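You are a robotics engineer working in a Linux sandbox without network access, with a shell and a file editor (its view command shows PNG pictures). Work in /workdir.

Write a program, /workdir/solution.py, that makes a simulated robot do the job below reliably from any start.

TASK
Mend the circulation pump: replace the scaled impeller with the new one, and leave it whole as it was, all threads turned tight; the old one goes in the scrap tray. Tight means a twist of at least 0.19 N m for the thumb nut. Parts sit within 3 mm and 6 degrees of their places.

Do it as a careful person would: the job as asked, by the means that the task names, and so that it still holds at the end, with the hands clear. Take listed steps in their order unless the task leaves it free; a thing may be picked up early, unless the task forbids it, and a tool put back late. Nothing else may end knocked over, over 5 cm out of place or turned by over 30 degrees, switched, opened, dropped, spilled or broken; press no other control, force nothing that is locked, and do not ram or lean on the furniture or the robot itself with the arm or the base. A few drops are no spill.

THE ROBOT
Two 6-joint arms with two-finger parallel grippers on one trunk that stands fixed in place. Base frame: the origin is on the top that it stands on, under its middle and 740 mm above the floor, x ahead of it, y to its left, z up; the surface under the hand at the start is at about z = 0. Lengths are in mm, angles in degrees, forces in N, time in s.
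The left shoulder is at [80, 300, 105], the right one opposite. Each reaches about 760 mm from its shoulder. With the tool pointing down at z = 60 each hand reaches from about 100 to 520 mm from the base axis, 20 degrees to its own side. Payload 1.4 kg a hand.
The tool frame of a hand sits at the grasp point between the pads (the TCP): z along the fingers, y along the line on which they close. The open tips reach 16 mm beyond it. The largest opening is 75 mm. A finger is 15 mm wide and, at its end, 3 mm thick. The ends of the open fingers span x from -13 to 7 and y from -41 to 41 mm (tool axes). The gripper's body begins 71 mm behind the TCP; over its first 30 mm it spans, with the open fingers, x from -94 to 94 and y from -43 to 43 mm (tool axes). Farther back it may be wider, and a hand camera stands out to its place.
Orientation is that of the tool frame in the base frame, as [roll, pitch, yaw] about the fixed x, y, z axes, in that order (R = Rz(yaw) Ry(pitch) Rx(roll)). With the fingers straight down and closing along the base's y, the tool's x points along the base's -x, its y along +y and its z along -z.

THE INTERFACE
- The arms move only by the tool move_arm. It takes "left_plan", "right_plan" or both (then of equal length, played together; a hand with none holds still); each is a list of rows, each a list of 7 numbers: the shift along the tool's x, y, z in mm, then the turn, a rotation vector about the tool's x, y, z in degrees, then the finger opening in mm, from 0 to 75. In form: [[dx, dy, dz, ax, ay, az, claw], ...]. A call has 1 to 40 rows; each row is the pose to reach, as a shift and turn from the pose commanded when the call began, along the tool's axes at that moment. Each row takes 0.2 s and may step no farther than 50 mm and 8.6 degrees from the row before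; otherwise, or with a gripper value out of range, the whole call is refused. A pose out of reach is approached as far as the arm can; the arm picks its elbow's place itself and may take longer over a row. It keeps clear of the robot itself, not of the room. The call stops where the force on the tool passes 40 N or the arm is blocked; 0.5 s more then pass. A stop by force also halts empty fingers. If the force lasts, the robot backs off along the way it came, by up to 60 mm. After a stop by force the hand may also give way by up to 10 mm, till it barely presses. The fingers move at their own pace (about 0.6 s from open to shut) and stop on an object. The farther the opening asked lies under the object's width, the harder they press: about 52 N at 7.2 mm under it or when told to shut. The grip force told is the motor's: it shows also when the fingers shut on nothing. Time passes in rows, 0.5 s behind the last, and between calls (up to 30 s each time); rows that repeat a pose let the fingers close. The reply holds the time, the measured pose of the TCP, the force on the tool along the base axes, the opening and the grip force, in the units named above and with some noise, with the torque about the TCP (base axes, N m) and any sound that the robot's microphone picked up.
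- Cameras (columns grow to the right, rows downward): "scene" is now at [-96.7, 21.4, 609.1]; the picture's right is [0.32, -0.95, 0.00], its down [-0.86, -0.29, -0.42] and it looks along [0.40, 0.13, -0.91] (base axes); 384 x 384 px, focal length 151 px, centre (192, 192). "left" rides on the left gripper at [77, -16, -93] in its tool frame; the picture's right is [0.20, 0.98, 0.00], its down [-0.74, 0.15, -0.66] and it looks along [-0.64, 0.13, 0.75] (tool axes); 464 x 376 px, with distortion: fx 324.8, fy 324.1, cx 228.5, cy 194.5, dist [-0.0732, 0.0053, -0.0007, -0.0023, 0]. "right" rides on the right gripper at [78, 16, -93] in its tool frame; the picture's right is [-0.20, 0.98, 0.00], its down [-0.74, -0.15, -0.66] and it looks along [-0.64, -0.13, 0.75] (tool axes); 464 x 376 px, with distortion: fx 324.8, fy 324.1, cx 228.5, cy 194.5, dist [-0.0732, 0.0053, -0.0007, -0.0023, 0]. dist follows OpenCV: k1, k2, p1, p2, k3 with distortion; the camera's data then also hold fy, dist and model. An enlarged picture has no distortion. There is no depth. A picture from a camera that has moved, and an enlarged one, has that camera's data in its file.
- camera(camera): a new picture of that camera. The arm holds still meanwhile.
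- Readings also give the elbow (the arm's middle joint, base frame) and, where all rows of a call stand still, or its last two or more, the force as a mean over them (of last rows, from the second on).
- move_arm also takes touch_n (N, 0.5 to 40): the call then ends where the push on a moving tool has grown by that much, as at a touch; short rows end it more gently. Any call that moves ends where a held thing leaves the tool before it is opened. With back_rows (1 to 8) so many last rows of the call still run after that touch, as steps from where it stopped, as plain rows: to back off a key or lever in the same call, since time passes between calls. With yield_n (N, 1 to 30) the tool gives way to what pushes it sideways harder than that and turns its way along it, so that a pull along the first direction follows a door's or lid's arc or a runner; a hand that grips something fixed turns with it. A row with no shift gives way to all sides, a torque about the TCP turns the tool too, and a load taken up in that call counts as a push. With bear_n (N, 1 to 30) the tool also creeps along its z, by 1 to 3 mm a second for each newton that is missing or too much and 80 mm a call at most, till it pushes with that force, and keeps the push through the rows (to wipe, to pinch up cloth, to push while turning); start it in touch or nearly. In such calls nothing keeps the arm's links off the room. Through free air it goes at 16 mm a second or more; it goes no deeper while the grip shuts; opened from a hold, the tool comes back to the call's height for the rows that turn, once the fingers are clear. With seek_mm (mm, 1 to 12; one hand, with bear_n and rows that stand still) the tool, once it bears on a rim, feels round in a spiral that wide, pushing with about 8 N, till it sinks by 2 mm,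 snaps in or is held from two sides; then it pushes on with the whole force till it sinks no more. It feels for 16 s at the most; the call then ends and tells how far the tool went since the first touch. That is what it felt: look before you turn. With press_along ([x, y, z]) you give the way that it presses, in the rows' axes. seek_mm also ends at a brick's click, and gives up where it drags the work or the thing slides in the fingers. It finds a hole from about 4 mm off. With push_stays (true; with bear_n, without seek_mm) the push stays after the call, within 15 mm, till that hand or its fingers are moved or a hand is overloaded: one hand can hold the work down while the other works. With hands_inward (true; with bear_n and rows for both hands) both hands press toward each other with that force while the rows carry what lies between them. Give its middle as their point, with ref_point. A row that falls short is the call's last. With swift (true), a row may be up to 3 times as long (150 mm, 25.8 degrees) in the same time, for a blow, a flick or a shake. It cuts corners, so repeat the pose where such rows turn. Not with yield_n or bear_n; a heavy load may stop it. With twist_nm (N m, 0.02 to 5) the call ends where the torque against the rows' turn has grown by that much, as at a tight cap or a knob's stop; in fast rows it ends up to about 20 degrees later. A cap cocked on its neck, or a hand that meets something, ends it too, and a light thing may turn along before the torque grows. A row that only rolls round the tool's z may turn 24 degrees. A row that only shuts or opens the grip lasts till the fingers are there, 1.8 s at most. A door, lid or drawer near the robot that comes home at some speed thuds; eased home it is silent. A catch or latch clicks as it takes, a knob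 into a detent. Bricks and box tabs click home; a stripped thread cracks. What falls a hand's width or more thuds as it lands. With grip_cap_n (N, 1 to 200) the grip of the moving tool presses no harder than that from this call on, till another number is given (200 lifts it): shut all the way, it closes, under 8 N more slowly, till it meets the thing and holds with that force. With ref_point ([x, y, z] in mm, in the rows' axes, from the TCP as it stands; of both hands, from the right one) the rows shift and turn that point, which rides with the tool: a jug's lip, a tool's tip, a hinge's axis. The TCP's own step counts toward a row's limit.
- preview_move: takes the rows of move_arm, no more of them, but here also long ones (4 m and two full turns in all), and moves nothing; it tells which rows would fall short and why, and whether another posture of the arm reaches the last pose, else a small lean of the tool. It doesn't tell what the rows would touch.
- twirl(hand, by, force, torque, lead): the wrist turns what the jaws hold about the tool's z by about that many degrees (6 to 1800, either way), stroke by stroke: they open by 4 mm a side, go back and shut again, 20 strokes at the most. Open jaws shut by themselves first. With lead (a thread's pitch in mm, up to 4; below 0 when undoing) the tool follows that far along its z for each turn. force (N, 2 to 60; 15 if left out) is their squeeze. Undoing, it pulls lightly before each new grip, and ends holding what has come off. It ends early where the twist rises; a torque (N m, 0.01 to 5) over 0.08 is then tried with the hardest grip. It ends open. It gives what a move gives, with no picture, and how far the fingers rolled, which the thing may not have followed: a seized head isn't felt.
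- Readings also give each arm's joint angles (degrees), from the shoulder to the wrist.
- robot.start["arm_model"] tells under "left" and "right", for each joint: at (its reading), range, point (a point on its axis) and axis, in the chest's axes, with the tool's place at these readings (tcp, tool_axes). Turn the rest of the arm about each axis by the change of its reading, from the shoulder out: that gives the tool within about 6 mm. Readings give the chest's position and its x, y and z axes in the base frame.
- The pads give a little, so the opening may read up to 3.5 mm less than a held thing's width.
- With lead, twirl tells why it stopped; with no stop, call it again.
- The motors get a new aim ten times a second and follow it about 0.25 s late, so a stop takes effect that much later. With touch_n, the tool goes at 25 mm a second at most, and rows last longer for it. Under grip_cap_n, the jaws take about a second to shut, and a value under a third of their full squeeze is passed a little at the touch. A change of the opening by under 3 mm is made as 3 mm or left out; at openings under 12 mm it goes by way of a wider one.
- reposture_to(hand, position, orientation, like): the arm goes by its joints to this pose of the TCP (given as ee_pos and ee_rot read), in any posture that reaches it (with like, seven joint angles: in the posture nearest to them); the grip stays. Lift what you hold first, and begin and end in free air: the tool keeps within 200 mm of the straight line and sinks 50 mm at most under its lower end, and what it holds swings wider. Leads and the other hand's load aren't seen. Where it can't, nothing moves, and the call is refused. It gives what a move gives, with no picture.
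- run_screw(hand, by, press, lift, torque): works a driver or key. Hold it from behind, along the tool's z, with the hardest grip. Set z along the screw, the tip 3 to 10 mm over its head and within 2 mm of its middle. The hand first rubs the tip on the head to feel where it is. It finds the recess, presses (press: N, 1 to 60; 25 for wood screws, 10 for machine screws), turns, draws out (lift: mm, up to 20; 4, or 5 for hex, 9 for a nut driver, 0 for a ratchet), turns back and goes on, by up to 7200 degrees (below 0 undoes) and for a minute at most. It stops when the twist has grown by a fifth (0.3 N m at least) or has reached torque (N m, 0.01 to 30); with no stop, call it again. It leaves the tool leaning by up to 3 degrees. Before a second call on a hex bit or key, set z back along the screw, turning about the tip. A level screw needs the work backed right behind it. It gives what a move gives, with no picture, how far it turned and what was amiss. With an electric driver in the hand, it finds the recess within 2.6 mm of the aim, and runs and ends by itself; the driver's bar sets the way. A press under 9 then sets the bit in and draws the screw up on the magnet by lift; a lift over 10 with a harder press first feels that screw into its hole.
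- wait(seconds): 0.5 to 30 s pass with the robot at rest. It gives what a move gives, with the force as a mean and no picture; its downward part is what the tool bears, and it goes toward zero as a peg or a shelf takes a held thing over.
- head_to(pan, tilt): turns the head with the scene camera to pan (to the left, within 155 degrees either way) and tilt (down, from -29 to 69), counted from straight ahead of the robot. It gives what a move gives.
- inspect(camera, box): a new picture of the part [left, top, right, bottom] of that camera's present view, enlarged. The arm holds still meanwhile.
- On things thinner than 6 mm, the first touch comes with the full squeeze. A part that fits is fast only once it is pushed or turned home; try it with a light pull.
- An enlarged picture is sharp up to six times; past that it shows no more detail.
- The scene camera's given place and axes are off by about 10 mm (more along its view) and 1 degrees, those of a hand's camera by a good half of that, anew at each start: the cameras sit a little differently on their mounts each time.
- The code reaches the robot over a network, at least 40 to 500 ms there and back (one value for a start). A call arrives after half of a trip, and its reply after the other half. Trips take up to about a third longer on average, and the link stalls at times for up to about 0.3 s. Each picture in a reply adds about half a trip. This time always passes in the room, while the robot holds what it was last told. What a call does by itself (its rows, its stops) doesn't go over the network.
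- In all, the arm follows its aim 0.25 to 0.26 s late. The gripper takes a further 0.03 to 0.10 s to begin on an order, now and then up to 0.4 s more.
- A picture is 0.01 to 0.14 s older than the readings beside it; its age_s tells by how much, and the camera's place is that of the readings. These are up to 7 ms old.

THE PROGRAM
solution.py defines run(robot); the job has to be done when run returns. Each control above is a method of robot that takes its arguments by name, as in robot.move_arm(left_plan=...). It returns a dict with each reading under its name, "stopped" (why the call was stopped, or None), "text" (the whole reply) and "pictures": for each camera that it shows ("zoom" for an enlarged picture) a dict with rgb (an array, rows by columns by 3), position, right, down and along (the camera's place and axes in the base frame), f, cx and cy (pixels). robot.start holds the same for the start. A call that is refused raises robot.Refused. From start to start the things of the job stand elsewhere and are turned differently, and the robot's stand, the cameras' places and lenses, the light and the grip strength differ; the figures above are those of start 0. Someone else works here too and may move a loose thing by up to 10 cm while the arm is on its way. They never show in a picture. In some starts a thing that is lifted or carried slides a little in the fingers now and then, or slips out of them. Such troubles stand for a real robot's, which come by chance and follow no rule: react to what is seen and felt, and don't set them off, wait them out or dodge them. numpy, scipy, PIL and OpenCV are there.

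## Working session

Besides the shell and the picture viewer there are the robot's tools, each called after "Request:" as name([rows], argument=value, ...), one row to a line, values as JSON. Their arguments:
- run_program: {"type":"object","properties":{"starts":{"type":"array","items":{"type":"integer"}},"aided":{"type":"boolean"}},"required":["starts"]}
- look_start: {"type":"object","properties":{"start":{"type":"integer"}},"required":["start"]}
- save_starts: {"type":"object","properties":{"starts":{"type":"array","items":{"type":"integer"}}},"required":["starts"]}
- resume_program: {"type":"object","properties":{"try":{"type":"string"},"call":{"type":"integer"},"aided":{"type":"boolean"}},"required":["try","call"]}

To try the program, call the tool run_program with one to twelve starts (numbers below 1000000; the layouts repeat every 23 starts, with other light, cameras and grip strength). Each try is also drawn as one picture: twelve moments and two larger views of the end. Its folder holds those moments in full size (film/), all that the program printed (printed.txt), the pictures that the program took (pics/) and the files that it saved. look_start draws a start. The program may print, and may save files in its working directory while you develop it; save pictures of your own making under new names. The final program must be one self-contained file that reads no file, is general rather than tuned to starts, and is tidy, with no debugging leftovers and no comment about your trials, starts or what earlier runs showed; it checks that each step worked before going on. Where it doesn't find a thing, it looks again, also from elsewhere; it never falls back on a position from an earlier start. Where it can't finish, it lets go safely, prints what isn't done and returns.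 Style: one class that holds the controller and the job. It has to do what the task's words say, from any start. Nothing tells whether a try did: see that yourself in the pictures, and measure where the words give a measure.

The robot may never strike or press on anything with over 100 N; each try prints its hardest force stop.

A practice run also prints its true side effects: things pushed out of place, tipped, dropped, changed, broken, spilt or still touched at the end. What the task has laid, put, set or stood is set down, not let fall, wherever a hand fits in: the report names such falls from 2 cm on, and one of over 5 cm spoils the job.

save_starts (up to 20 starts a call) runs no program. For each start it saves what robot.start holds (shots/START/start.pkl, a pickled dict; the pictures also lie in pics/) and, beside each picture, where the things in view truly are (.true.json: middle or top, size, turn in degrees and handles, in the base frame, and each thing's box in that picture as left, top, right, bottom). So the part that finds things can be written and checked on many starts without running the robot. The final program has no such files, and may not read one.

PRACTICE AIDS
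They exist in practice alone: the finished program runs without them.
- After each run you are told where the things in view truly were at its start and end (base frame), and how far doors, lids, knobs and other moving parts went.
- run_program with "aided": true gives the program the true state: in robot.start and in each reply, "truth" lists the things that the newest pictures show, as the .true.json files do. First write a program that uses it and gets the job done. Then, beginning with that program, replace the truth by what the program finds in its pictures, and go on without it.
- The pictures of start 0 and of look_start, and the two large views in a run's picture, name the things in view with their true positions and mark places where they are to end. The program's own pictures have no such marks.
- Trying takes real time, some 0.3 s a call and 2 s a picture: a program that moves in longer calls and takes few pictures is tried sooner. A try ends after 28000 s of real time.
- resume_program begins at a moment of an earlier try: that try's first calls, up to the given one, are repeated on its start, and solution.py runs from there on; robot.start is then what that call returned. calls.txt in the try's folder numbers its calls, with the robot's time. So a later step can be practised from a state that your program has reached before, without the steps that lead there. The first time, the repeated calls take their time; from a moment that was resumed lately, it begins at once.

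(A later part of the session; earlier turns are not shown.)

```bash
cd /workdir; sed -n 830,1200p solution.py
```

```text
    def agreement(self, picture, shape, pose, others):
        """How well the picture's edges run along those of a shape at a pose."""
        camera = inv(picture["pose"])
        _, uv, normals = self.visible(picture, shape, camera @ pose, [(other, camera @ T) for other, T in others], 1.0)
        return self.slide(picture, uv, normals, 0)[0, 0]

    def candidates(self, part, picture, centre, reach):
        """Likely poses of a loose part, on the bench or on top of the pump, leaving out places that are hidden or taken."""
        yaws = yaw_of(part.pose) + (np.arange(-90, 90, 5) if part is self.cover else np.zeros(1))
        taken = [self.where(other)[:3, 3] for other in self.parts if other is not part and self.where(other) is not None]
        found = [(score, up(self.floor_at(pose[:3, 3]) - 2) @ pose)
                 for score, pose in self.scan(picture, part.shape, part.colour, 2, centre, reach, yaws, 12)]
        if norm(centre[:2] - self.pump[:2, 3]) < reach + 40:
            on_top = self.scan(picture, part.shape, part.colour, 101 if self.cover.place == "pump" else 86, self.pump[:3, 3], 50, yaws, 2)
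            found += [(0.9 * score, pose) for score, pose in on_top]
        return [pose for score, pose in sorted(found, key=lambda pair: -pair[0])
                if score > 0.22 and all(norm(pose[:3, 3] - other) > 22 for other in taken) and
                not self.screened(apply(pose, (0, 0, part.height + 3)), picture["pose"][:3, 3], part)][:3]

    def identify(self, part, picture):
        """Updates the pose of a part that lies near its known place, upright or not. A tipped nut has to shimmer."""
        middle, yaw, floor = apply(part.pose, (0, 0, part.height / 2)), yaw_of(part.pose), part.pose[2, 3]
        picture, others = self.enlarge(picture, middle), self.loose(part) + [(self.assembly(), self.pump)]
        ray = middle - picture["pose"][:3, 3]
        fits = []
        for (slope, heading), shape in product([way for way in ATTITUDES if way[0] <= part.tips], part.looks):
            pose = frame(middle) @ turn(z=heading) @ turn(y=slope) @ turn(z=yaw - heading) @ up(-part.height / 2)
            pose = frame(ray / ray[2] * (floor - span(part.shape, pose)[0])) @ pose
            sway = 2 if slope % 180 else 0.8
            T, _ = self.fit(picture, shape, pose, part.height / 2, (2, 2, 2, sway, sway, 3), others, reach=36,
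                            depths=(-6, 0, 6) if slope == 0 else (0,), yaws=(-4, 0, 4) if part is self.cover else (0,), keep=1)
            fits.append((np.mean([self.agreement(picture, look, T, others) for look in part.looks]) + part.steady * (slope == 0), T))
        score, T = max(fits, key=lambda fit: fit[0])
        tipped = slope_of(T) > 5
        least = (0.3 if part.shape is NUT else 0.52 if tipped else 0.47) + part.steady * (not tipped)
        if score < least or self.tint(picture, part, T) < 0.15:
            return False
        if tipped and part.shape is NUT and norm(self.colours(picture, KNURLED_NUT, T).std(0)) < 0.09:
            return False
        part.pose = T
        return True

    def spot(self, part, picture, reach):
        """Searches a hand picture for a loose part."""
        last = part.pose
        for part.pose in self.candidates(part, picture, last[:3, 3], reach):
            if self.identify(part, picture):
                return True
        part.pose = last
        return False

    def viewpoint(self, p, back, spin):
        """A pose of the hand over the pump's height that looks at a place with that spin, from that far short of it."""
        q = p - back * rot([0, 0, self.azimuth(p) + spin])[:, 0]
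        spin = np.clip(spin + wrap(self.azimuth(p) - self.azimuth(q)), -105, 105)
        for radius in np.r_[np.clip(self.radius(q), 190, 480):189:-20]:
            T = self.hovering(radius, self.azimuth(q), self.headroom() + (self.held.grip if self.held else 20), spin)
            if self.hand_clear(T, 75, margin=6):
                break
        return T

    def glance(self, p, back=50, part=None):
        """A picture of a place; if a part is looked for there, from a side on which nothing hides it."""
        ways = [(65, 105), (65, -105)] if self.radius(p) < 210 else [(back, spin) for spin in (0, 55, -55, 105, -105)]
        views = [self.viewpoint(p, *way) for way in (ways if part else ways[:1])]
        T = next((T for T in views if not self.screened(p + (0, 0, 12), self.eye(T), part)), views[0])
        self.opening = self.opening if self.held else 75
        self.carry(T)
        return self.snap()

    def see_scrap_tray(self):
        """Updates the scrap tray's pose. Returns the picture that shows it."""
        for _ in range(2):
            picture = self.glance(self.scrap_tray[:3, 3], 30)
            score, pose = self.scan(picture, SCRAP_TRAY, RED, 0, self.scrap_tray[:3, 3], 130, range(0, 90, 2), 1)[0]
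            if score > 0.4:
                self.scrap_tray = pose
                return picture
            found = (self.scan(self.align(view), SCRAP_TRAY, RED, 0, BENCH, 480, range(0, 90, 2), 1)[0] for view in self.overviews())
            self.scrap_tray = next((pose for score, pose in found if score > 0.5), self.scrap_tray)
        raise RuntimeError("the scrap tray is nowhere to be seen")

    def search(self, part):
        """Finds a loose part that isn't at its known place: near it, round the pump, then all over the bench."""
        last = part.pose
        p = last[:3, 3] * [1, 1, 0]
        sideways = rot([0, 0, self.azimuth(p)])[:, 1] * 120
        round_pump = sorted(apply(self.pump, [(70, 0, 6), (-70, 0, 6), (0, 75, 6), (0, -75, 6)]), key=lambda q: norm(q - p))
        places = [(p, 70), (p, 170), *((q, 50) for q in round_pump), (p + sideways, 90), (p - sideways, 90)]
        near = ((self.glance(q, back, part), q, 230) for q, back in places)
        wide = ((self.align(picture), np.array(BENCH), 480) for picture in self.overviews())
        for picture, centre, reach in chain(near, wide):
            for part.pose in self.candidates(part, picture, centre, reach):
                view = self.glance(apply(part.pose, (0, 0, part.height / 2)), 50, part)
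                self.see_pump(view, (8, 8, 6, 1, 1, 1), 25)
                if self.spot(part, view, 50):
                    return
            part.pose = last
        raise RuntimeError(f"the {part.name} is nowhere to be seen")

    def overviews(self):
        """Overviews with the arm to either side, and then with the head turned."""
        pan, tilt = self.robot.start["head pan, tilt"]
        for azimuth, swing in ((90, 0), (-20, 0), (90, 30), (90, -30)):
            self.travel(self.hovering(240, azimuth, 160), 160)
            if abs(self.state["head pan, tilt"][0] - pan - swing) > 3:
                self.call("head_to", pan=pan + swing, tilt=tilt)
            yield self.overview()

    def align(self, picture):
        """Corrects the pose of an overview by the pump in it."""
        T, share = self.fit(picture, self.assembly(), self.pump, 60, (20, 20, 15, 1, 1, 1), reach=45, depths=(-20, -10, 0, 10, 20))
        return dict(picture, pose=self.pump @ inv(T) @ picture["pose"]) if share > 0.45 else picture

    def pump_guesses(self, pictures):
        """Places where the pump may stand, with its likely yaws: from overviews, then all over the hand's range."""
        fitted = 0
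        for picture in self.overviews():
            pictures.append(picture)
            if fitted < 0.75:
                mount, share, _ = self.fit_mount(self.snap(), 75)
                if share > fitted:
                    self.mount, fitted = mount, share
            for score, pose in self.scan(picture, PUMP_TOP, GREY, 0, BENCH, 480, range(0, 180, 4)) if fitted > 0.5 else ():
                if score > (0.33 if len(pictures) == 1 else 0.22) and pose[0, 3] > 120 and 130 < self.radius(pose[:3, 3]) < 480:
                    yield pose[:3, 3], [yaw_of(pose)]
        for radius, azimuth in product((250, 370), (-20, 10, 40, -50, 70)) if fitted > 0.5 else ():
            yield self.polar(radius, azimuth), range(0, 180, 36)

    def confirm_pump(self, p, yaws):
        """Looks for the pump around a place with the hand camera, allowing for a wrist that isn't as it reads."""
        self.pump = frame(p)
        picture = self.glance(p, max(45, self.radius(p) - 300))
        fits = []
        for yaw in yaws:
            guesses = []
            for pitch, roll in product((0, -4, 4, -8, 8), (0, -4, 4)):
                offsets = np.array([0.0, 0, 0, pitch, roll, 0])
                view = dict(picture, pose=self.corrected(self.joints(), self.reading(), offsets) @ inv(self.mount))
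                guesses.append((*self.scan_pump(view, frame(p) @ turn(z=yaw), 130, 1)[0], view, offsets))
            guesses.sort(key=lambda guess: -guess[0])
            fits += [(*self.fit_pump(view, pose, (12, 12, 12, 3, 3, 3), 40), offsets) for _, pose, view, offsets in guesses[:6]]
        T, share, offsets = max(fits, key=lambda fit: fit[1])
        if share > 0.55:
            self.pump, self.offsets = T, offsets
        return share > 0.55

    def find_pump(self):
        """Finds the pump and ends with the hand over it. Returns the overviews taken."""
        pictures = []
        for p, yaws in self.pump_guesses(pictures):
            if self.confirm_pump(p, yaws):
                if norm(self.pump[:2, 3] - p[:2]) < 60 or self.confirm_pump(self.pump[:3, 3] * [1, 1, 0], [yaw_of(self.pump)]):
                    return pictures
        raise RuntimeError("the pump is nowhere to be seen")

    def fit_offsets(self, sightings):
        """Adds the present view of the pump to the sightings, and fits the joints' offsets and the pump's pose to them."""
        sightings.append((self.joints(), self.reading(), inv(self.pump) @ self.tool()))

        def misses(x):
            pump = frame((x[6], x[7], 0)) @ turn(z=x[8])
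            views = [vec_of(inv(self.corrected(q, read, x[:6])) @ pump @ seen) for q, read, seen in sightings]
            return np.r_[x[:6] / [1, 0.7, 1, 3, 3, 3], (views / np.repeat([0.8, 0.25], 3)).ravel()]

        x = least_squares(misses, np.r_[self.offsets, self.pump[:2, 3], yaw_of(self.pump)], loss="soft_l1", f_scale=3).x
        self.offsets, self.pump = x[:6], frame((x[6], x[7], 0)) @ turn(z=x[8])
        self.doubt = max(0, 3 - len(sightings))

    def warmth(self, picture, pose, point):
        """How much more red than blue shows at a point of the pump; 0 if it is out of sight."""
        uv, _, seen = self.on_picture(picture, inv(picture["pose"]) @ pose, point[None], point[None])
        if not seen[0] or self.screened(apply(pose, point + (0, 0, 6)), picture["pose"][:3, 3]):
            return 0
        return self.chroma(picture["image"][int(uv[0, 1]), int(uv[0, 0])]) @ (1, -1)

    def calibrate(self):
        """Looks at the pump from several postures to learn the joints' offsets, and on which side its grey pipe hides the bench."""
        sightings, warmths = [], []
        self.fit_offsets(sightings)
        for back, spin in ((30, 0), (0, 55), (0, 105), (70, 30), (0, -55), (0, -105), (-20, 0)):
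            p = self.pump[:3, 3]
            self.travel(self.hovering(max(self.radius(p) - back, 190), self.azimuth(p), 155, spin), 155)
            picture = self.snap()
            if self.see_pump(picture, (8, 8, 6, 2, 2, 2), 35) or self.rescan_pump(picture, 50):
                warmths.append([self.warmth(picture, self.pump @ turn(z=yaw), PIPE_END) for yaw in (0, 180)])
                self.fit_offsets(sightings)
        if len(sightings) < 4:
            raise RuntimeError("the hand camera doesn't make out the pump")
        self.pump = self.pump @ turn(z=180 * np.max(warmths, 0).argmin())

    def survey(self):
        """Finds the pump, both trays, the leaflet and the new impeller."""
        pictures = self.find_pump()
        self.calibrate()
        things = ((SCRAP_TRAY, RED, range(0, 90, 2)), (PARTS_TRAY, YELLOW, range(0, 180, 2)), (LEAFLET_LINES, PAPER, range(-180, 0, 2)))
        best = [(0, None)] * len(things)
        for picture in map(self.align, chain(pictures, self.overviews())):
            for k, (shape, colour, yaws) in enumerate(things):
                found = self.scan(picture, shape, colour, 0, BENCH, 480, yaws)
                if shape is LEAFLET_LINES:
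                    found = [(score, pose) for score, pose in found if apply(inv(pose), self.pump[:3, 3])[1] < -120]
                best[k] = max([best[k], *found], key=lambda pair: pair[0])
            if best[0][0] > 0.5 and best[1][0] > 0.3:
                break
        else:
            raise RuntimeError("a tray is nowhere to be seen")
        self.scrap_tray, self.parts_tray, self.leaflet = (pose if score > 0.28 else None for score, pose in best)
        self.new.pose = self.parts_tray @ up(TRAY_FLOOR)
        on_tray = [pose for pose in self.candidates(self.new, picture, self.parts_tray[:3, 3], 190) if pose[2, 3] > 1]
        self.new.pose = (on_tray + [self.new.pose])[0]
        if not self.spot(self.new, self.glance(self.new.pose[:3, 3]), 60):
            self.search(self.new)

    # ---- planning

    def hand_clear(self, T, opening, but=None, margin=3.0):
        """Whether the hand at a pose is free of everything but that part."""
        back = np.interp(HAND_LEVELS, [-50, -40, -21, 15], [-94, -60, -37, -7])
        thick = np.interp(HAND_LEVELS, [-71, -50, -26, 16], [28, 22, 13, 3])
        fingers = apply(T, [(x, side * (opening / 2 + y), z) for z, far, t in zip(HAND_LEVELS, back, thick)
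                            for x in np.r_[far:6:8, 6] for y in np.linspace(0, t, 4) for side in (-1, 1)])
        body = apply(T, HAND_BODY)
        return ((fingers[:, 2] > self.relief(fingers, 1 + margin, but)).all() and
                (body[:, 2] > self.relief(body, 5 + 3 * margin, but) + 2 * margin).all())

    def hand_fits(self, T, part, margin=3.0):
        return self.reachable(T, margin) and self.hand_clear(T, part.gape, part, margin)

    def grip_pose(self, part, pose, spin, tilt):
        """The tool's pose for gripping a part at a pose, square to its axis."""
        centre = pose @ up(part.grip)
        return centre @ inv(upright(centre, centre[2, 3])) @ self.hand_pose(centre[:3, 3], spin, tilt)

    def blindness(self, part, spin):
        """A cost for having the pump's body behind the camera's view while the hand is at a stud."""
        p = self.in_pump(part)[:3, 3]
        return 2 * max(0, (p - self.pump[:3, 3]) @ rot([0, 0, self.azimuth(p) + spin])[:, 0])

    def seat_yaw(self, part, grasp, margin):
        """The yaw at which a part that is held so can go into the pump, or None."""
        p = self.in_pump(part)[:3, 3]
        lean = slope_of(self.raised(self.hand_pose(p), self.headroom() + part.grip) @ DOWN)
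        if slope_of(inv(grasp) @ DOWN) > lean + 17 - margin:
            return None
        straight = self.azimuth(p) - yaw_of(self.in_pump(part) @ inv(grasp))
        spins = sorted(SPINS[:11], key=lambda spin: abs(spin) + self.blindness(part, spin))
        for yaw in [0] if part.keeps_yaw else straight + np.array(spins):
            low, high = (self.in_pump(part, rise) @ turn(z=yaw) @ inv(grasp) for rise in (0, self.headroom() - part.seat))
            if self.reachable(high, margin) and self.hand_fits(low, part, margin):
                return yaw
        return None

    def grips(self, part, pose):
        """Poses of the tool for gripping a part, the handiest first. A fallen one is gripped ready to be turned up."""
        if slope_of(pose) < 45:
            across = yaw_of(pose) + 90 - self.azimuth(pose[:3, 3])
            options = sorted((abs(wrap(spin - across, 180) if part is self.cover else spin) + 4 * abs(tilt) + 0.1 * abs(spin), spin, tilt)
                             for spin in SPINS for tilt in TILTS)
            return [self.grip_pose(part, pose, spin, tilt) for _, spin, tilt in options]
        p = apply(pose, (0, 0, part.grip))
        p[2] = max(p[2] + 2, span(part.shape, pose)[0] + 10)
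        heading = np.degrees(np.arctan2(pose[1, 2], pose[0, 2])) - self.azimuth(p)
        ways = [(heading, LEANS[0]), (heading + 180, LEANS[1])][:1 if part.shape is IMPELLER else 2]
        if slope_of(pose) > 150:
            ways = [(spin, LEANS[1]) for spin in SPINS]
        return [self.hand_pose(p, spin, share * tilt) for share in (1, 0.8, 0.6, 0.3, 0) for spin, tilt in ways]

    def by_pump(self, p):
        return norm(p[:2] - self.pump[:2, 3]) < 105

    def way_out(self, part):
        """The shift that takes a loose part out from under the pump's overhangs."""
        pose = self.where(part)
        away = (pose - self.pump)[:3, 3] * [1, 1, 0]
        rim = apply(pose, self.outline(part.shape, np.array([1.0, 0, 1e3]), 6)[0])
        for distance in range(0, 60, 5) if part.place != "pump" and self.by_pump(pose[:3, 3]) else ():
            shift = away / max(1, norm(away)) * distance
            if self.relief(rim + shift, 3, part).max() < rim[:, 2].max() + 15:
                return frame(shift + (0, 0, min(distance, 4)))
        return np.eye(4)

    def plan_hold(self, part, goal):
        """The tool's pose in the frame of a part for taking it to a goal, or at least for lifting it."""
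        pose = self.where(part)
        pose = up(max(0, self.floor_at(pose[:3, 3]) - span(part.shape, pose)[0])) @ pose
        lift = up(self.headroom() - pose[2, 3] if part.place == "pump" else 30) @ self.way_out(part)
        grips = [T for T in self.grips(part, pose)
                 if self.reachable(lift @ T) and all(norm(vec_of(inv(U) @ T)) > 25 for U in self.blocked)]
        grips.sort(key=lambda T: part.place != "pump" and self.hides(part, up(20) @ T))
        for margin, seating in ((4, 4), (4, 2), (4, 0), (1, 2), (1, 0)):
            for T in grips if goal == "pump" or not seating else ():
                if (self.hand_fits(T, part, margin) and (not seating or self.seat_yaw(part, inv(T) @ pose, seating) is not None) and
                        self.spares_body(T)):
                    return inv(pose) @ T
        raise RuntimeError(f"the {part.name} is out of the hand's reach")

    def put(self, part, grasp, p, spin, lean):
        """The pose of a held part that touches the floor at p, with the hand at that spin and the part at that lean."""
        pose = frame(p) @ turn(z=self.azimuth(p) + spin) @ turn(y=-lean) @ turn(z=-yaw_of(inv(grasp)))
        return up(self.floor_at(p) - span(part.shape, pose)[0]) @ pose

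    def plan_parking(self, part, grasp, avoid):
        """A pose on a free place of the bench or the parts tray, away from the points to avoid, as upright as can be."""
        corners = apply(self.parts_tray, [(x, y, 0) for x in (-125, 125) for y in (-155, 155)])
        corners = sorted(corners, key=lambda p: -norm(p - self.scrap_tray[:3, 3]))[:2] + [min(corners, key=self.radius)]
        known = [self.base + (0, 90), (0, 0), *(p[:2] for p in corners),
                 *(pose[:2, 3] for pose in (self.pump, self.scrap_tray, self.parts_tray))]
        if self.leaflet is not None:
            known += [apply(self.leaflet, (x, -130, 0))[:2] for x in (-200, 200)]
        bench = cv2.convexHull(np.array(known, np.float32))
        rim = self.outline(part.shape, np.array([1.0, 0, 1e3]), 12)[0]
        footprint = np.vstack([rim, rim * 0.5]) * [1, 1, 0]
        places = [self.polar(r, a) for r in range(210, 450, 15) for a in range(-90, 110, 4)]
        places = [p for p in places if norm(p - self.scrap_tray[:3, 3]) > 100 and not self.by_pump(p)]
        places.sort(key=lambda p: norm(p - self.pump[:3, 3]) + 0.8 * abs(self.radius(p) - 300))
        tilt = np.degrees(np.arctan2(-grasp[0, 2], -grasp[2, 2]))
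        lean = np.clip(tilt, *LEANS) - tilt
        for margin, room in ((32, 110), (25, 85), (20, 50), (10, 0)):
            free = (self.relief(np.array(places), margin + 12) == 0) & (self.relief(np.array(places), room) < 55)
            for p in np.array(places)[free]:
                if any(norm(p[:2] - q[:2]) < part.width / 2 + 35 for q in avoid):
                    continue
                for spin in (0, 30, -30, 60, -60, 90, -90):
                    pose = self.put(part, grasp, p, spin, lean)
                    under, T = apply(pose, footprint), pose @ inv(grasp)
                    if (all(cv2.pointPolygonTest(bench, tuple(map(float, q[:2])), False) > 0 for q in under) and
                            min(norm(under, axis=1).min() + 20, norm(under[:, :2] - self.base, axis=1).min()) > 150 and
                            not self.relief(under, margin).any() and self.hand_fits(T, part, 4) and self.reachable(up(32) @ T) and
                            self.spares_body(T)):
                        return pose
        raise RuntimeError(f"there is no room to put the {part.name} down")

    def plan_scrapping(self, part):
        """A pose in the scrap tray for the held part, as central and as upright as the reach allows."""
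        spots = [apply(self.scrap_tray, (x, y, 0)) for x in (-26, 0, 26) for y in (-26, 0, 26)]
        for lean, p in product(range(0, 130, 4), (spots[4], min(spots, key=self.radius))):
            pose = self.put(part, self.grasp, p, 0, lean)
            T = pose @ inv(self.grasp)
            if self.hand_fits(T, part) and self.reachable(up(32) @ T) and self.spares_body(T):
                return pose
        raise RuntimeError("the scrap tray is out of the hand's reach")

    def plan_strokes(self, nut):
        """The tilt and the range of spin for turning a nut."""
        best = (0, 0, 0, 0)
        for tilt in (0, 6, 12, 18, 24, -8, -16):
            first = None
            for spin in range(-115, 116, 5):
                low, high = (self.grip_pose(nut, self.in_pump(nut, rise), spin, tilt) for rise in (0, THREAD + 2))
                if self.reachable(high, 2) and self.hand_fits(low, nut, 2):
                    first = spin if first is None else first
                    best = max(best, (spin - first - 2 * abs(tilt), tilt, first, spin))
                else:
                    first = None
            if best[0] > 190:
                break
        if best[3] - best[2] < 50:
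            raise RuntimeError("a thumb nut is out of the hand's reach")
        return best[1:]

    # ---- handling

    def holding(self):
        part = self.held
        return (part.squeeze + part.width) / 2 < self.state["left_gripper_width"] < part.width + 4

    def carry(self, T):
        """Goes to a pose over the top of the pump."""
        return self.travel(T, self.headroom() + (self.held.grip if self.held else 8))
```

```bash
cd /workdir; sed -n 1200,1600p solution.py
```

```text
    def slide_to(self, T, force, way=-1, home=False):
        """Moves the held part straight down or up to a pose, harder while it sticks. With home, it ends against a stop.

        Returns the way that is left.
        """
        left, push = way * (T[2, 3] - self.tool()[2, 3]), 0
        for _ in range(40):
            before = left
            ahead = max(left - (9 if way > 0 else 5), -3 if home else -1.5)
            stopped = self.follow([self.loaded(up(-way * ahead) @ T, -way * push)])
            left = way * (T[2, 3] - self.tool()[2, 3])
            if stopped or left < (-6 if home else 1) or not self.holding():
                break
            if before - left > 10:
                push = 0
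            elif before - left < 1:
                force = min(force, push + 12) if left < 2 else force
                if push >= force:
                    break
                push += 4
        if push:
            self.follow([up(-way * left) @ T])
        return left

    def sight(self, part):
        """Looks at a part that isn't in the hand. One that the pump hides is reckoned from the pump."""
        picture = self.snap()
        if part.place == "pump":
            return self.see_pump(picture) or self.rescan_pump(picture)
        if self.by_pump(part.pose[:3, 3]) and self.hides(part, self.tool()):
            beside = inv(self.pump) @ part.pose
            self.see_pump(picture)
            part.pose = self.pump @ beside
            return True
        return self.see_part(part, picture) or self.spot(part, picture, 130)

    def reach_for(self, part, hold):
        """Brings the open fingers round a part. Gives up where it isn't as planned."""
        self.opening = part.gape
        planned = self.where(part)
        top = span(part.shape, planned)[1]
        if self.carry(self.raised(planned @ hold, top + 22)):
            self.blocked.append(planned @ hold)
            return False
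        for rise, within in ((top + 10 - apply(planned @ hold, PAD)[2], 15), (0, 6)):
            if not self.sight(part):
                self.blocked.append(planned @ hold)
                self.withdraw()
                self.search(part)
                return False
            change, planned = vec_of(inv(planned) @ self.where(part)), self.where(part)
            if norm(change[:3]) > within or norm(change[3:]) > 8:
                return False
            if rise:
                self.settle(up(rise) @ planned @ hold, 2.5, 20)
            if self.settle(planned @ hold) or norm(vec_of(inv(self.tool()) @ planned @ hold)[:3]) > 4:
                self.blocked.append(planned @ hold)
                return False
        return True

    def withdraw(self, rise=30):
        T = self.tool()
        T = self.raised(T, apply(T, PAD)[2] + rise)
        self.go(T, 12)
        self.trim(T, 2)

    def let_go(self, place):
        part, pose, self.held = self.held, self.where(self.held), None
        part.place, part.pose, part.rise = place, pose, (inv(self.pump) @ pose)[2, 3] - part.seat
        self.follow([part.gape])
        self.withdraw(part.height - part.grip + 22)

    def take(self, part, goal):
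        """Grips a part and lifts it clear."""
        hold = self.plan_hold(part, goal)
        if not self.reach_for(part, hold):
            return
        self.follow([part.squeeze])
        pose, place, out = self.where(part), part.place, self.way_out(part)
        grasp = inv(self.tool()) @ pose
        self.grasp = self.first_grasp = frame((0, -apply(grasp, (0, 0, part.grip))[1], 0)) @ grasp
        self.held, part.place = part, "hand"
        if not self.holding():
            self.let_go(place)
            return self.gauge(part) if place == "pump" else self.search(part)
        if place == "pump":
            self.slide_to(up(part.entry + 4 - pose[2, 3]) @ pose @ hold, part.force, 1)
            if self.holding() and self.where(part)[2, 3] < part.entry - 1.5:
                self.let_go(place)
                return self.gauge(part)
        elif out[2, 3]:
            self.go(out @ pose @ hold, 8)
        self.go(up(self.headroom() - pose[2, 3] if place == "pump" else 30) @ out @ pose @ hold, 12)
        if place != "pump" and self.holding() and self.where(part)[2, 3] < pose[2, 3] + 12:
            self.blocked.append(pose @ hold)
            self.go(pose @ hold, 12)
            self.let_go(place)
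            return self.search(part)
        self.watch()

    def watch(self, pump=False):
        """Looks at the held part, and at the pump if asked. Tells whether all is in order."""
        picture = self.snap()
        if not self.holding():
            self.lose()
            return False
        seen = self.see_held(picture)
        return seen and (not pump or self.see_pump(picture) or self.rescan_pump(picture))

    def lose(self):
        """Finds the part that has left the fingers. Near its guide it may have dropped onto that."""
        part = self.held
        part.steady = 0.05
        distance = norm((inv(self.in_pump(part)) @ self.where(part))[:2, 3])
        if distance > 110:
            self.let_go("bench")
            part.pose = upright(part.pose, 0)
            return self.search(part)
        self.let_go("pump")
        if distance > 20:
            part.rise = 0.0
            self.glance(self.in_pump(part)[:3, 3], 10)
        self.gauge(part)

    def set_down(self, part, plan, place):
        """Sets the held part down at the pose that plan() gives."""
        pose = plan()
        stopped, before = self.carry(up(30) @ pose @ inv(self.grasp)), self.grasp
        self.watch()
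        if self.held is None:
            return
        if stopped:
            self.booked.append(pose[:3, 3])
            return
        if norm(vec_of(inv(before) @ self.grasp)[3:]) > 4:
            pose = plan()
        T = pose @ inv(self.grasp)
        self.settle(up(7) @ T, 1.5)
        if self.slide_to(T, 4, home=True) > 9:
            self.booked.append(pose[:3, 3])
            return self.withdraw()
        self.let_go(place)
        leaning = slope_of(part.pose) > 8
        part.pose = upright(part.pose, span(part.shape, part.pose)[0])
        if leaning and place == "bench":
            self.search(part)
        else:
            self.see_part(part, self.snap(), 20)

    def park(self, part):
        self.set_down(part, lambda: self.plan_parking(part, self.grasp, self.booked), "bench")

    def scrap(self, part):
        self.glance(self.scrap_tray[:3, 3], 30)
        if not self.holding():
            return self.lose()
        self.see_scrap_tray()
        self.set_down(part, lambda: self.plan_scrapping(part), "scrap")

    def gauge(self, part, expected=None):
        """Finds how high a part sits on its guide, or else where it has gone. Tells whether it sits as expected."""
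        picture = self.snap()
        self.see_pump(picture, but=part)
        others = self.loose() + [(self.assembly(part), self.pump)]
        fits = [self.fit(picture, part.shape, self.in_pump(part, rise), part.height, (0.7, 0.7, 3, 0.7, 0.7, 1), others)
                for rise in np.arange(0, part.entry - part.seat + 3, 3)]
        T, share = max(fits, key=lambda fit: fit[1])
        if share < 0.45:
            part.pose, part.place, part.steady = self.where(part), "bench", 0.05
            if not self.see_part(part, picture, 30):
                self.search(part)
            return False
        part.rise = max(0.0, (inv(self.pump) @ T)[2, 3] - part.seat)
        if expected is not None and abs(part.rise - expected) < part.blur:
            part.rise = expected
        return part.rise == expected

    def feel_guide(self, part, aim):
        """Rests the held part beside its hole on the guide's tip. The height felt gives its distance from the camera."""
        entry = part.entry - part.seat
        self.settle(aim(entry + 6, 0, 5), 1.2)
        error = self.slide_to(aim(entry, 0, 5), 4, home=True)
        pose = self.where(part)
        ray = apply(pose, (0, 0, part.height)) - self.eye(self.tool())
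        self.grasp = inv(self.tool()) @ frame(ray / ray[2] * -np.clip(error, -4, 4)) @ pose

    def insert(self, part):
        """Lowers the held part onto its guide and pushes it home."""
        yaw = self.seat_yaw(part, self.grasp, 1)
        if yaw is None:
            return self.park(part)
        entry, clear = part.entry - part.seat, self.headroom() - part.seat
        guides = [(-STUD, 0, 0), (STUD, 0, 0)] if part is self.cover else [(0, 0, 0)]
        small = part.width < 30

        def aim(rise, along=0, across=0):
            T = self.in_pump(part, rise) @ turn(z=yaw) @ inv(self.grasp)
            return frame(rot([0, 0, yaw_of(T)]) @ (along, across, 0)) @ T

        stopped = self.carry(aim(clear))
        for look in range(7):
            if not self.watch(pump=True) or stopped:
                return
            miss = apply(inv(self.in_pump(part) @ turn(z=yaw)) @ self.where(part), guides) - guides
            if look > 1 and (small or norm(miss[:, :2], axis=1).max() < 0.3 + 0.12 * look):
                break
            if not self.hand_fits(aim(part.thread), part, 1):
                return self.withdraw()
            self.settle(aim(entry + (5 if look else 18 if part is self.ring else 10)), 0.4)
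        if small:
            self.feel_guide(part, aim)
        free = min(entry - part.thread, 7)
        for shift in SEEK:
            if small or any(shift):
                self.go(up(4) @ self.tool())
                self.settle(aim(entry + 3, *shift), 0.4)
            left = self.slide_to(aim(entry - free, *shift), 4)
            if small and free / 2 < left < free - 1 and self.holding():
                left = self.slide_to(aim(entry - free, *shift), part.force / 2)
            if left < free / 2 + 0.5 or not self.holding():
                break
        else:
            return self.go(aim(clear), 12)
        if self.holding() and self.slide_to(aim(part.thread, *shift), part.force, home=True) > 4 and self.holding():
            self.slide_to(aim(entry + 4, *shift), part.force, 1)
            return
        self.let_go("pump")
        self.gauge(part, part.thread)

    def bring(self, part, goal):
        """Takes a part to the "bench", the "scrap" tray or the "pump", whatever happens on the way."""
        self.blocked = []
        for _ in range(20):
            if part.place == goal and (part.rise <= part.thread if goal == "pump" else part.pose[2, 3] < 45):
                return
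            if self.held is part:
                dict(pump=self.insert, scrap=self.scrap, bench=self.park)[goal](part)
            else:
                self.take(part, goal)
        raise RuntimeError(f"the {part.name} didn't get to the {goal}")

    # ---- threads

    def sweep(self, nut, tilt, start, end, rise=0.0):
        """Poses that turn the hand about a nut's axis, rising with its thread."""
        count = max(1, int(np.ceil(abs(end - start) / 23)))
        return [self.grip_pose(nut, self.in_pump(nut, np.clip(nut.rise + rise * k, 0, THREAD)), start + (end - start) * k, tilt)
                for k in np.arange(1, count + 1) / count]

    def straddle(self, nut):
        """Brings the open fingers round a nut on its stud. Returns the tilt and the spins for its strokes."""
        for _ in range(4):
            tilt, low, high = self.plan_strokes(nut)
            middle = min(range(low + 50, high + 1, 5), key=lambda spin: abs(spin) + self.blindness(nut, spin))
            if self.reach_for(nut, inv(self.where(nut)) @ self.grip_pose(nut, self.where(nut), middle, tilt)):
                return tilt, low, middle, high
        raise RuntimeError("the fingers didn't get round a thumb nut")

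    def stroke(self, nut, tilt, start, middle, end, squeeze, **options):
        """One turn of the wrist with the nut in the fingers, from and back to the middle spin. Returns its angle."""
        self.follow([*self.sweep(nut, tilt, middle, start), squeeze], swift=True)
        self.follow(self.sweep(nut, tilt, start, end, PITCH * (end - start) / 360), swift=True, **options)
        end = wrap(yaw_of(self.tool()) - self.azimuth(self.where(nut)[:3, 3]))
        angle = max(0, abs(end - start) - 8)
        nut.rise = np.clip(nut.rise + np.sign(end - start) * PITCH * angle / 360, 0, THREAD)
        self.follow([nut.gape, *self.sweep(nut, tilt, end, middle)], swift=True)
        self.see_pump(self.snap(), (2, 2, 1, 0.2, 0.2, 0.5), 8)
        return angle

    def unscrew(self, nut, squeeze):
        """Turns a nut off its thread, so that it rests on the stud's tip."""
        tilt, low, middle, high = self.straddle(nut)
        for _ in range(int(np.ceil((THREAD - min(nut.rise, 4) + 0.5) / PITCH * 360 / (high - low - 8)))):
            self.stroke(nut, tilt, low, middle, high, squeeze)
        self.withdraw()
        self.gauge(nut, THREAD)

    def tighten(self, nut, tilt, middle, squeeze):
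        """Turns a nut on in small steps. It is tight if the twist is there early and the fingers then slip on it."""
        self.follow([squeeze])
        twists = []
        for spin in range(middle, middle - 48, -6):
            self.follow(self.sweep(nut, tilt, spin, spin - 6), hold=2)
            twists.append(self.state["left_moment"][2])
        self.follow([nut.gape, *self.sweep(nut, tilt, middle - 48, middle)], swift=True)
        return max(twists[:5]) >= TIGHT

    def screw(self, nut, grip):
        """Runs a nut down its thread with a grip that slips before the thread can suffer. Tells whether it came tight."""
        tilt, low, middle, high = self.straddle(nut)
        self.follow([nut.squeeze])
        squeeze = nut.width - np.clip((nut.width - nut.squeeze) * grip / max(1, self.state["left_gripper_force"]), 2.5, 8)
        self.follow([nut.gape])
        tight = False
        for _ in range(int((nut.rise + 1) / PITCH * 360 / (high - low - 8)) + 3):
            resisted = self.stroke(nut, tilt, high, middle, low, squeeze, twist_nm=0.22) < high - low - 20
            tight = (resisted or nut.rise == 0) and self.tighten(nut, tilt, middle, squeeze)
            if tight:
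                break
        self.withdraw()
        return tight

    # ---- the job

    def book_cover(self):
        """Keeps the nuts off the place that the cover will need."""
        pose = self.plan_parking(self.cover, inv(self.plan_hold(self.cover, "bench")), [])
        self.booked = list(apply(pose, self.outline(COVER, np.array([1.0, 0, 1e3]), 12)[0]))

    def remove(self, nut):
        self.book_cover()
        for attempt in range(4):
            self.unscrew(nut, nut.squeeze - 1.5 * attempt)
            for _ in range(2):
                if nut.place == "pump" and nut.rise >= THREAD:
                    self.take(nut, "bench")
            if nut.place != "pump":
                self.bring(nut, "bench")
                self.booked = []
                return
        raise RuntimeError("a thumb nut doesn't come off")

    def fasten(self, nut):
        """Screws a nut on. It is down on the cover if it comes tight after its thread's full count of turns."""
        for attempt in range(4):
            self.bring(nut, "pump")
            tight = self.screw(nut, NUT_GRIP + 4 * attempt)
            counted, down = nut.rise, self.gauge(nut, 0.0)
            if tight and down and counted < 1.5 + attempt:
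                return
            if nut.place == "pump" and (tight or not down):
                nut.rise = min(nut.rise, counted)
                self.remove(nut)
        raise RuntimeError("a thumb nut doesn't come tight")

    def gather(self):
        """Fetches nuts that have fallen close by the pump, while it is open and low."""
        for nut in self.nuts:
            if self.by_pump(nut.pose[:3, 3]):
                self.search(nut)
                nut.place = "astray"
                self.bring(nut, "bench")

    def check_scrap(self):
        """Makes sure that the old impeller lies in the scrap tray."""
        for _ in range(3):
            self.bring(self.old, "scrap")
            picture = self.see_scrap_tray()
            if not (self.see_part(self.old, picture) or self.spot(self.old, picture, 130)):
                self.search(self.old)
            if np.abs((inv(self.scrap_tray) @ self.old.pose)[:2, 3]).max() < 52:
                return
            self.old.place = "bench"
        raise RuntimeError("the old impeller doesn't stay in the scrap tray")

    def steps(self):
        yield "finding the things", self.survey
        for nut in self.nuts:
            yield "taking off a thumb nut", partial(self.remove, nut)
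        for part in (self.cover, self.ring):
            yield f"taking off the {part.name}", partial(self.bring, part, "bench")
        yield "scrapping the old impeller", self.check_scrap
        yield "gathering the thumb nuts", self.gather
        for part in (self.new, self.ring, self.cover):
            yield f"fitting the {part.name}", partial(self.bring, part, "pump")
        for nut in self.nuts:
            yield "tightening a thumb nut", partial(self.fasten, nut)
        yield "checking the scrap tray", self.check_scrap

    def empty_hand(self):
        for _ in range(3):
            if self.held is not None:
                self.park(self.held)

    def stand_clear(self):
        self.withdraw()
        self.travel(self.hovering(240, 60, 160), 160)

    def work(self):
        """Runs the job's steps until one fails, then puts down what is held and takes the hand out of the way."""
        steps = list(self.steps())
        for series in (steps, [("putting down what is held", self.empty_hand)], [("standing clear", self.stand_clear)]):
            for k, (_, step) in enumerate(series):
                try:
                    step()
                except (RuntimeError, ValueError, self.robot.Refused) as trouble:
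                    print(f"Stopped: {trouble}. Not done: {', '.join(name for name, _ in series[k:])}.")
                    break


def run(robot):
    Job(robot).work()
```

```bash
cd /workdir/dev; cp ../solution.py /tmp/before_wrap.py; awk 'length>120{print FILENAME":"FNR": "length}' p?.py | wc -l; awk 'length>120{print FILENAME":"FNR": "$0}' p?.py; python -c "import black" 2>&1; python -c "import autopep8" 2>&1; cat ed.py
```

```text
39
p2.py:17:         return np.stack([picture["f"] * x + picture["cx"] - 0.5, picture.get("fy", picture["f"]) * y + picture["cy"] - 0.5], -1)
p2.py:30:         zoom = self.call("inspect", camera="left", box=[int(a) for a in (*(middle - half), *(middle + half))])["pictures"]["zoom"]
p2.py:31:         return self.mask_fingers(dict(zoom, pose=picture["pose"] @ inv(self.camera_pose(picture)) @ self.camera_pose(zoom)))
p2.py:133:         seen = (uv > 3).all(1) & (uv < [w - 4, h - 4]).all(1) & (X[:, 2] > 20) & (norm(X[:, :2], axis=1) < 1.6 * X[:, 2])
p2.py:158:             profile = profile + cv2.remap(picture["image"], q[..., 0], q[..., 1], cv2.INTER_LINEAR, borderMode=cv2.BORDER_REPLICATE) / 3
p2.py:162:         merit = np.where((here >= before) & (here > after), np.sqrt(np.minimum(here, 25)) * np.exp(-(s / reach) ** 2), 0)
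p2.py:175:             score += slant[0, v:v + size, u:u + size] * (nx * nx - ny * ny) + slant[1, v:v + size, u:u + size] * (2 * nx * ny)
p2.py:221:                     starts.append((score.max(), frame(np.array([u - reach, v - reach, 0]) * T[2, 3] / picture["f"]) @ T))
p2.py:255:         return max((self.refine(picture, sample, told, [12, 12, 12, 0.6, 0.6, 0.6], T) for _, T in starts[:3]), key=lambda fit: fit[1])
p4.py:28:         things = [(BODY, self.pump), (walls(SCRAP_TRAY), self.scrap_tray), (walls(PARTS_TRAY), self.parts_tray), (LEAFLET, self.leaflet)]
p4.py:59:         floors = ((SCRAP_TRAY[0], self.scrap_tray, TRAY_FLOOR), (PARTS_TRAY[0], self.parts_tray, TRAY_FLOOR), (BODY[0], self.pump, 6))
p4.py:60:         return max(z * self.inside([solid], np.r_[apply(inv(pose), p)[:2], solid[5] + 1], 0) for solid, pose, z in floors)
p4.py:75:         return self.fit(picture, self.assembly(but), upright(centre, centre[2, 3]) @ up(-90), 90, spread, others, reach=reach,
p4.py:90:         fits = [self.fit_pump(picture, pose, (12, 12, 12, 3, 3, 3), 40) for _, pose in self.scan_pump(picture, self.pump, reach, 3)]
p4.py:122:             tipped, its_share = self.fit(picture, part.shape, expected, part.height, (8, 8, 6, 8, 8, 4), others, **search)
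p4.py:148:         """Likely poses of a loose part, on the bench or on top of the pump, leaving out places that are hidden or taken."""
p4.py:150:         taken = [self.where(other)[:3, 3] for other in self.parts if other is not part and self.where(other) is not None]
p4.py:154:             on_top = self.scan(picture, part.shape, part.colour, 101 if self.cover.place == "pump" else 86, self.pump[:3, 3], 50, yaws, 2)
p4.py:171:                             depths=(-6, 0, 6) if slope == 0 else (0,), yaws=(-4, 0, 4) if part is self.cover else (0,), keep=1)
p4.py:172:             fits.append((np.mean([self.agreement(picture, look, T, others) for look in part.looks]) + part.steady * (slope == 0), T))
p4.py:219:             found = (self.scan(self.align(view), SCRAP_TRAY, RED, 0, BENCH, 480, range(0, 90, 2), 1)[0] for view in self.overviews())
p4.py:228:         round_pump = sorted(apply(self.pump, [(70, 0, 6), (-70, 0, 6), (0, 75, 6), (0, -75, 6)]), key=lambda q: norm(q - p))
p4.py:252:         T, share = self.fit(picture, self.assembly(), self.pump, 60, (20, 20, 15, 1, 1, 1), reach=45, depths=(-20, -10, 0, 10, 20))
p4.py:264:             for score, pose in self.scan(picture, PUMP_TOP, GREY, 0, BENCH, 480, range(0, 180, 4)) if fitted > 0.5 else ():
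p4.py:265:                 if score > (0.33 if len(pictures) == 1 else 0.22) and pose[0, 3] > 120 and 130 < self.radius(pose[:3, 3]) < 480:
p4.py:282:             fits += [(*self.fit_pump(view, pose, (12, 12, 12, 3, 3, 3), 40), offsets) for _, pose, view, offsets in guesses[:6]]
p4.py:293:                 if norm(self.pump[:2, 3] - p[:2]) < 60 or self.confirm_pump(self.pump[:3, 3] * [1, 1, 0], [yaw_of(self.pump)]):
p4.py:298:         """Adds the present view of the pump to the sightings, and fits the joints' offsets and the pump's pose to them."""
p4.py:318:         """Looks at the pump from several postures to learn the joints' offsets, and on which side its grey pipe hides the bench."""
p4.py:336:         things = ((SCRAP_TRAY, RED, range(0, 90, 2)), (PARTS_TRAY, YELLOW, range(0, 180, 2)), (LEAFLET_LINES, PAPER, range(-180, 0, 2)))
p5.py:35:             low, high = (self.in_pump(part, rise) @ turn(z=yaw) @ inv(grasp) for rise in (0, self.headroom() - part.seat))
p5.py:44:             options = sorted((abs(wrap(spin - across, 180) if part is self.cover else spin) + 4 * abs(tilt) + 0.1 * abs(spin), spin, tilt)
p5.py:79:                 if (self.hand_fits(T, part, margin) and (not seating or self.seat_yaw(part, inv(T) @ pose, seating) is not None) and
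p5.py:90:         """A pose on a free place of the bench or the parts tray, away from the points to avoid, as upright as can be."""
p5.py:115:                             not self.relief(under, margin).any() and self.hand_fits(T, part, 4) and self.reachable(up(32) @ T) and
p6.py:189:         """Rests the held part beside its hole on the guide's tip. The height felt gives its distance from the camera."""
p7.py:6:         return [self.grip_pose(nut, self.in_pump(nut, np.clip(nut.rise + rise * k, 0, THREAD)), start + (end - start) * k, tilt)
p7.py:48:         """Runs a nut down its thread with a grip that slips before the thread can suffer. Tells whether it came tight."""
p7.py:51:         squeeze = nut.width - np.clip((nut.width - nut.squeeze) * grip / max(1, self.state["left_gripper_force"]), 2.5, 8)
Traceback (most recent call last):
  File "<string>", line 1, in <module>
    import black
ModuleNotFoundError: No module named 'black'
Traceback (most recent call last):
  File "<string>", line 1, in <module>
    import autopep8
ModuleNotFoundError: No module named 'autopep8'
import re
def sub(f,a,b,n=1):
    s=open(f).read(); assert s.count(a)>=1,(f,a[:60]); assert n==0 or s.count(a)==n,(f,s.count(a),a[:60]); open(f,'w').write(s.replace(a,b))
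def method(f,name,new):
    s=open(f).read(); m=re.search(r'(    @staticmethod\n)?    def %s\(.*?(?=^    def |^    @static|^    # ----|^def |\Z)'%name,s,re.S|re.M); assert m,(f,name)
    open(f,'w').write(s[:m.start()]+(new.strip('\n')+'\n\n' if new else '')+s[m.end():])
```

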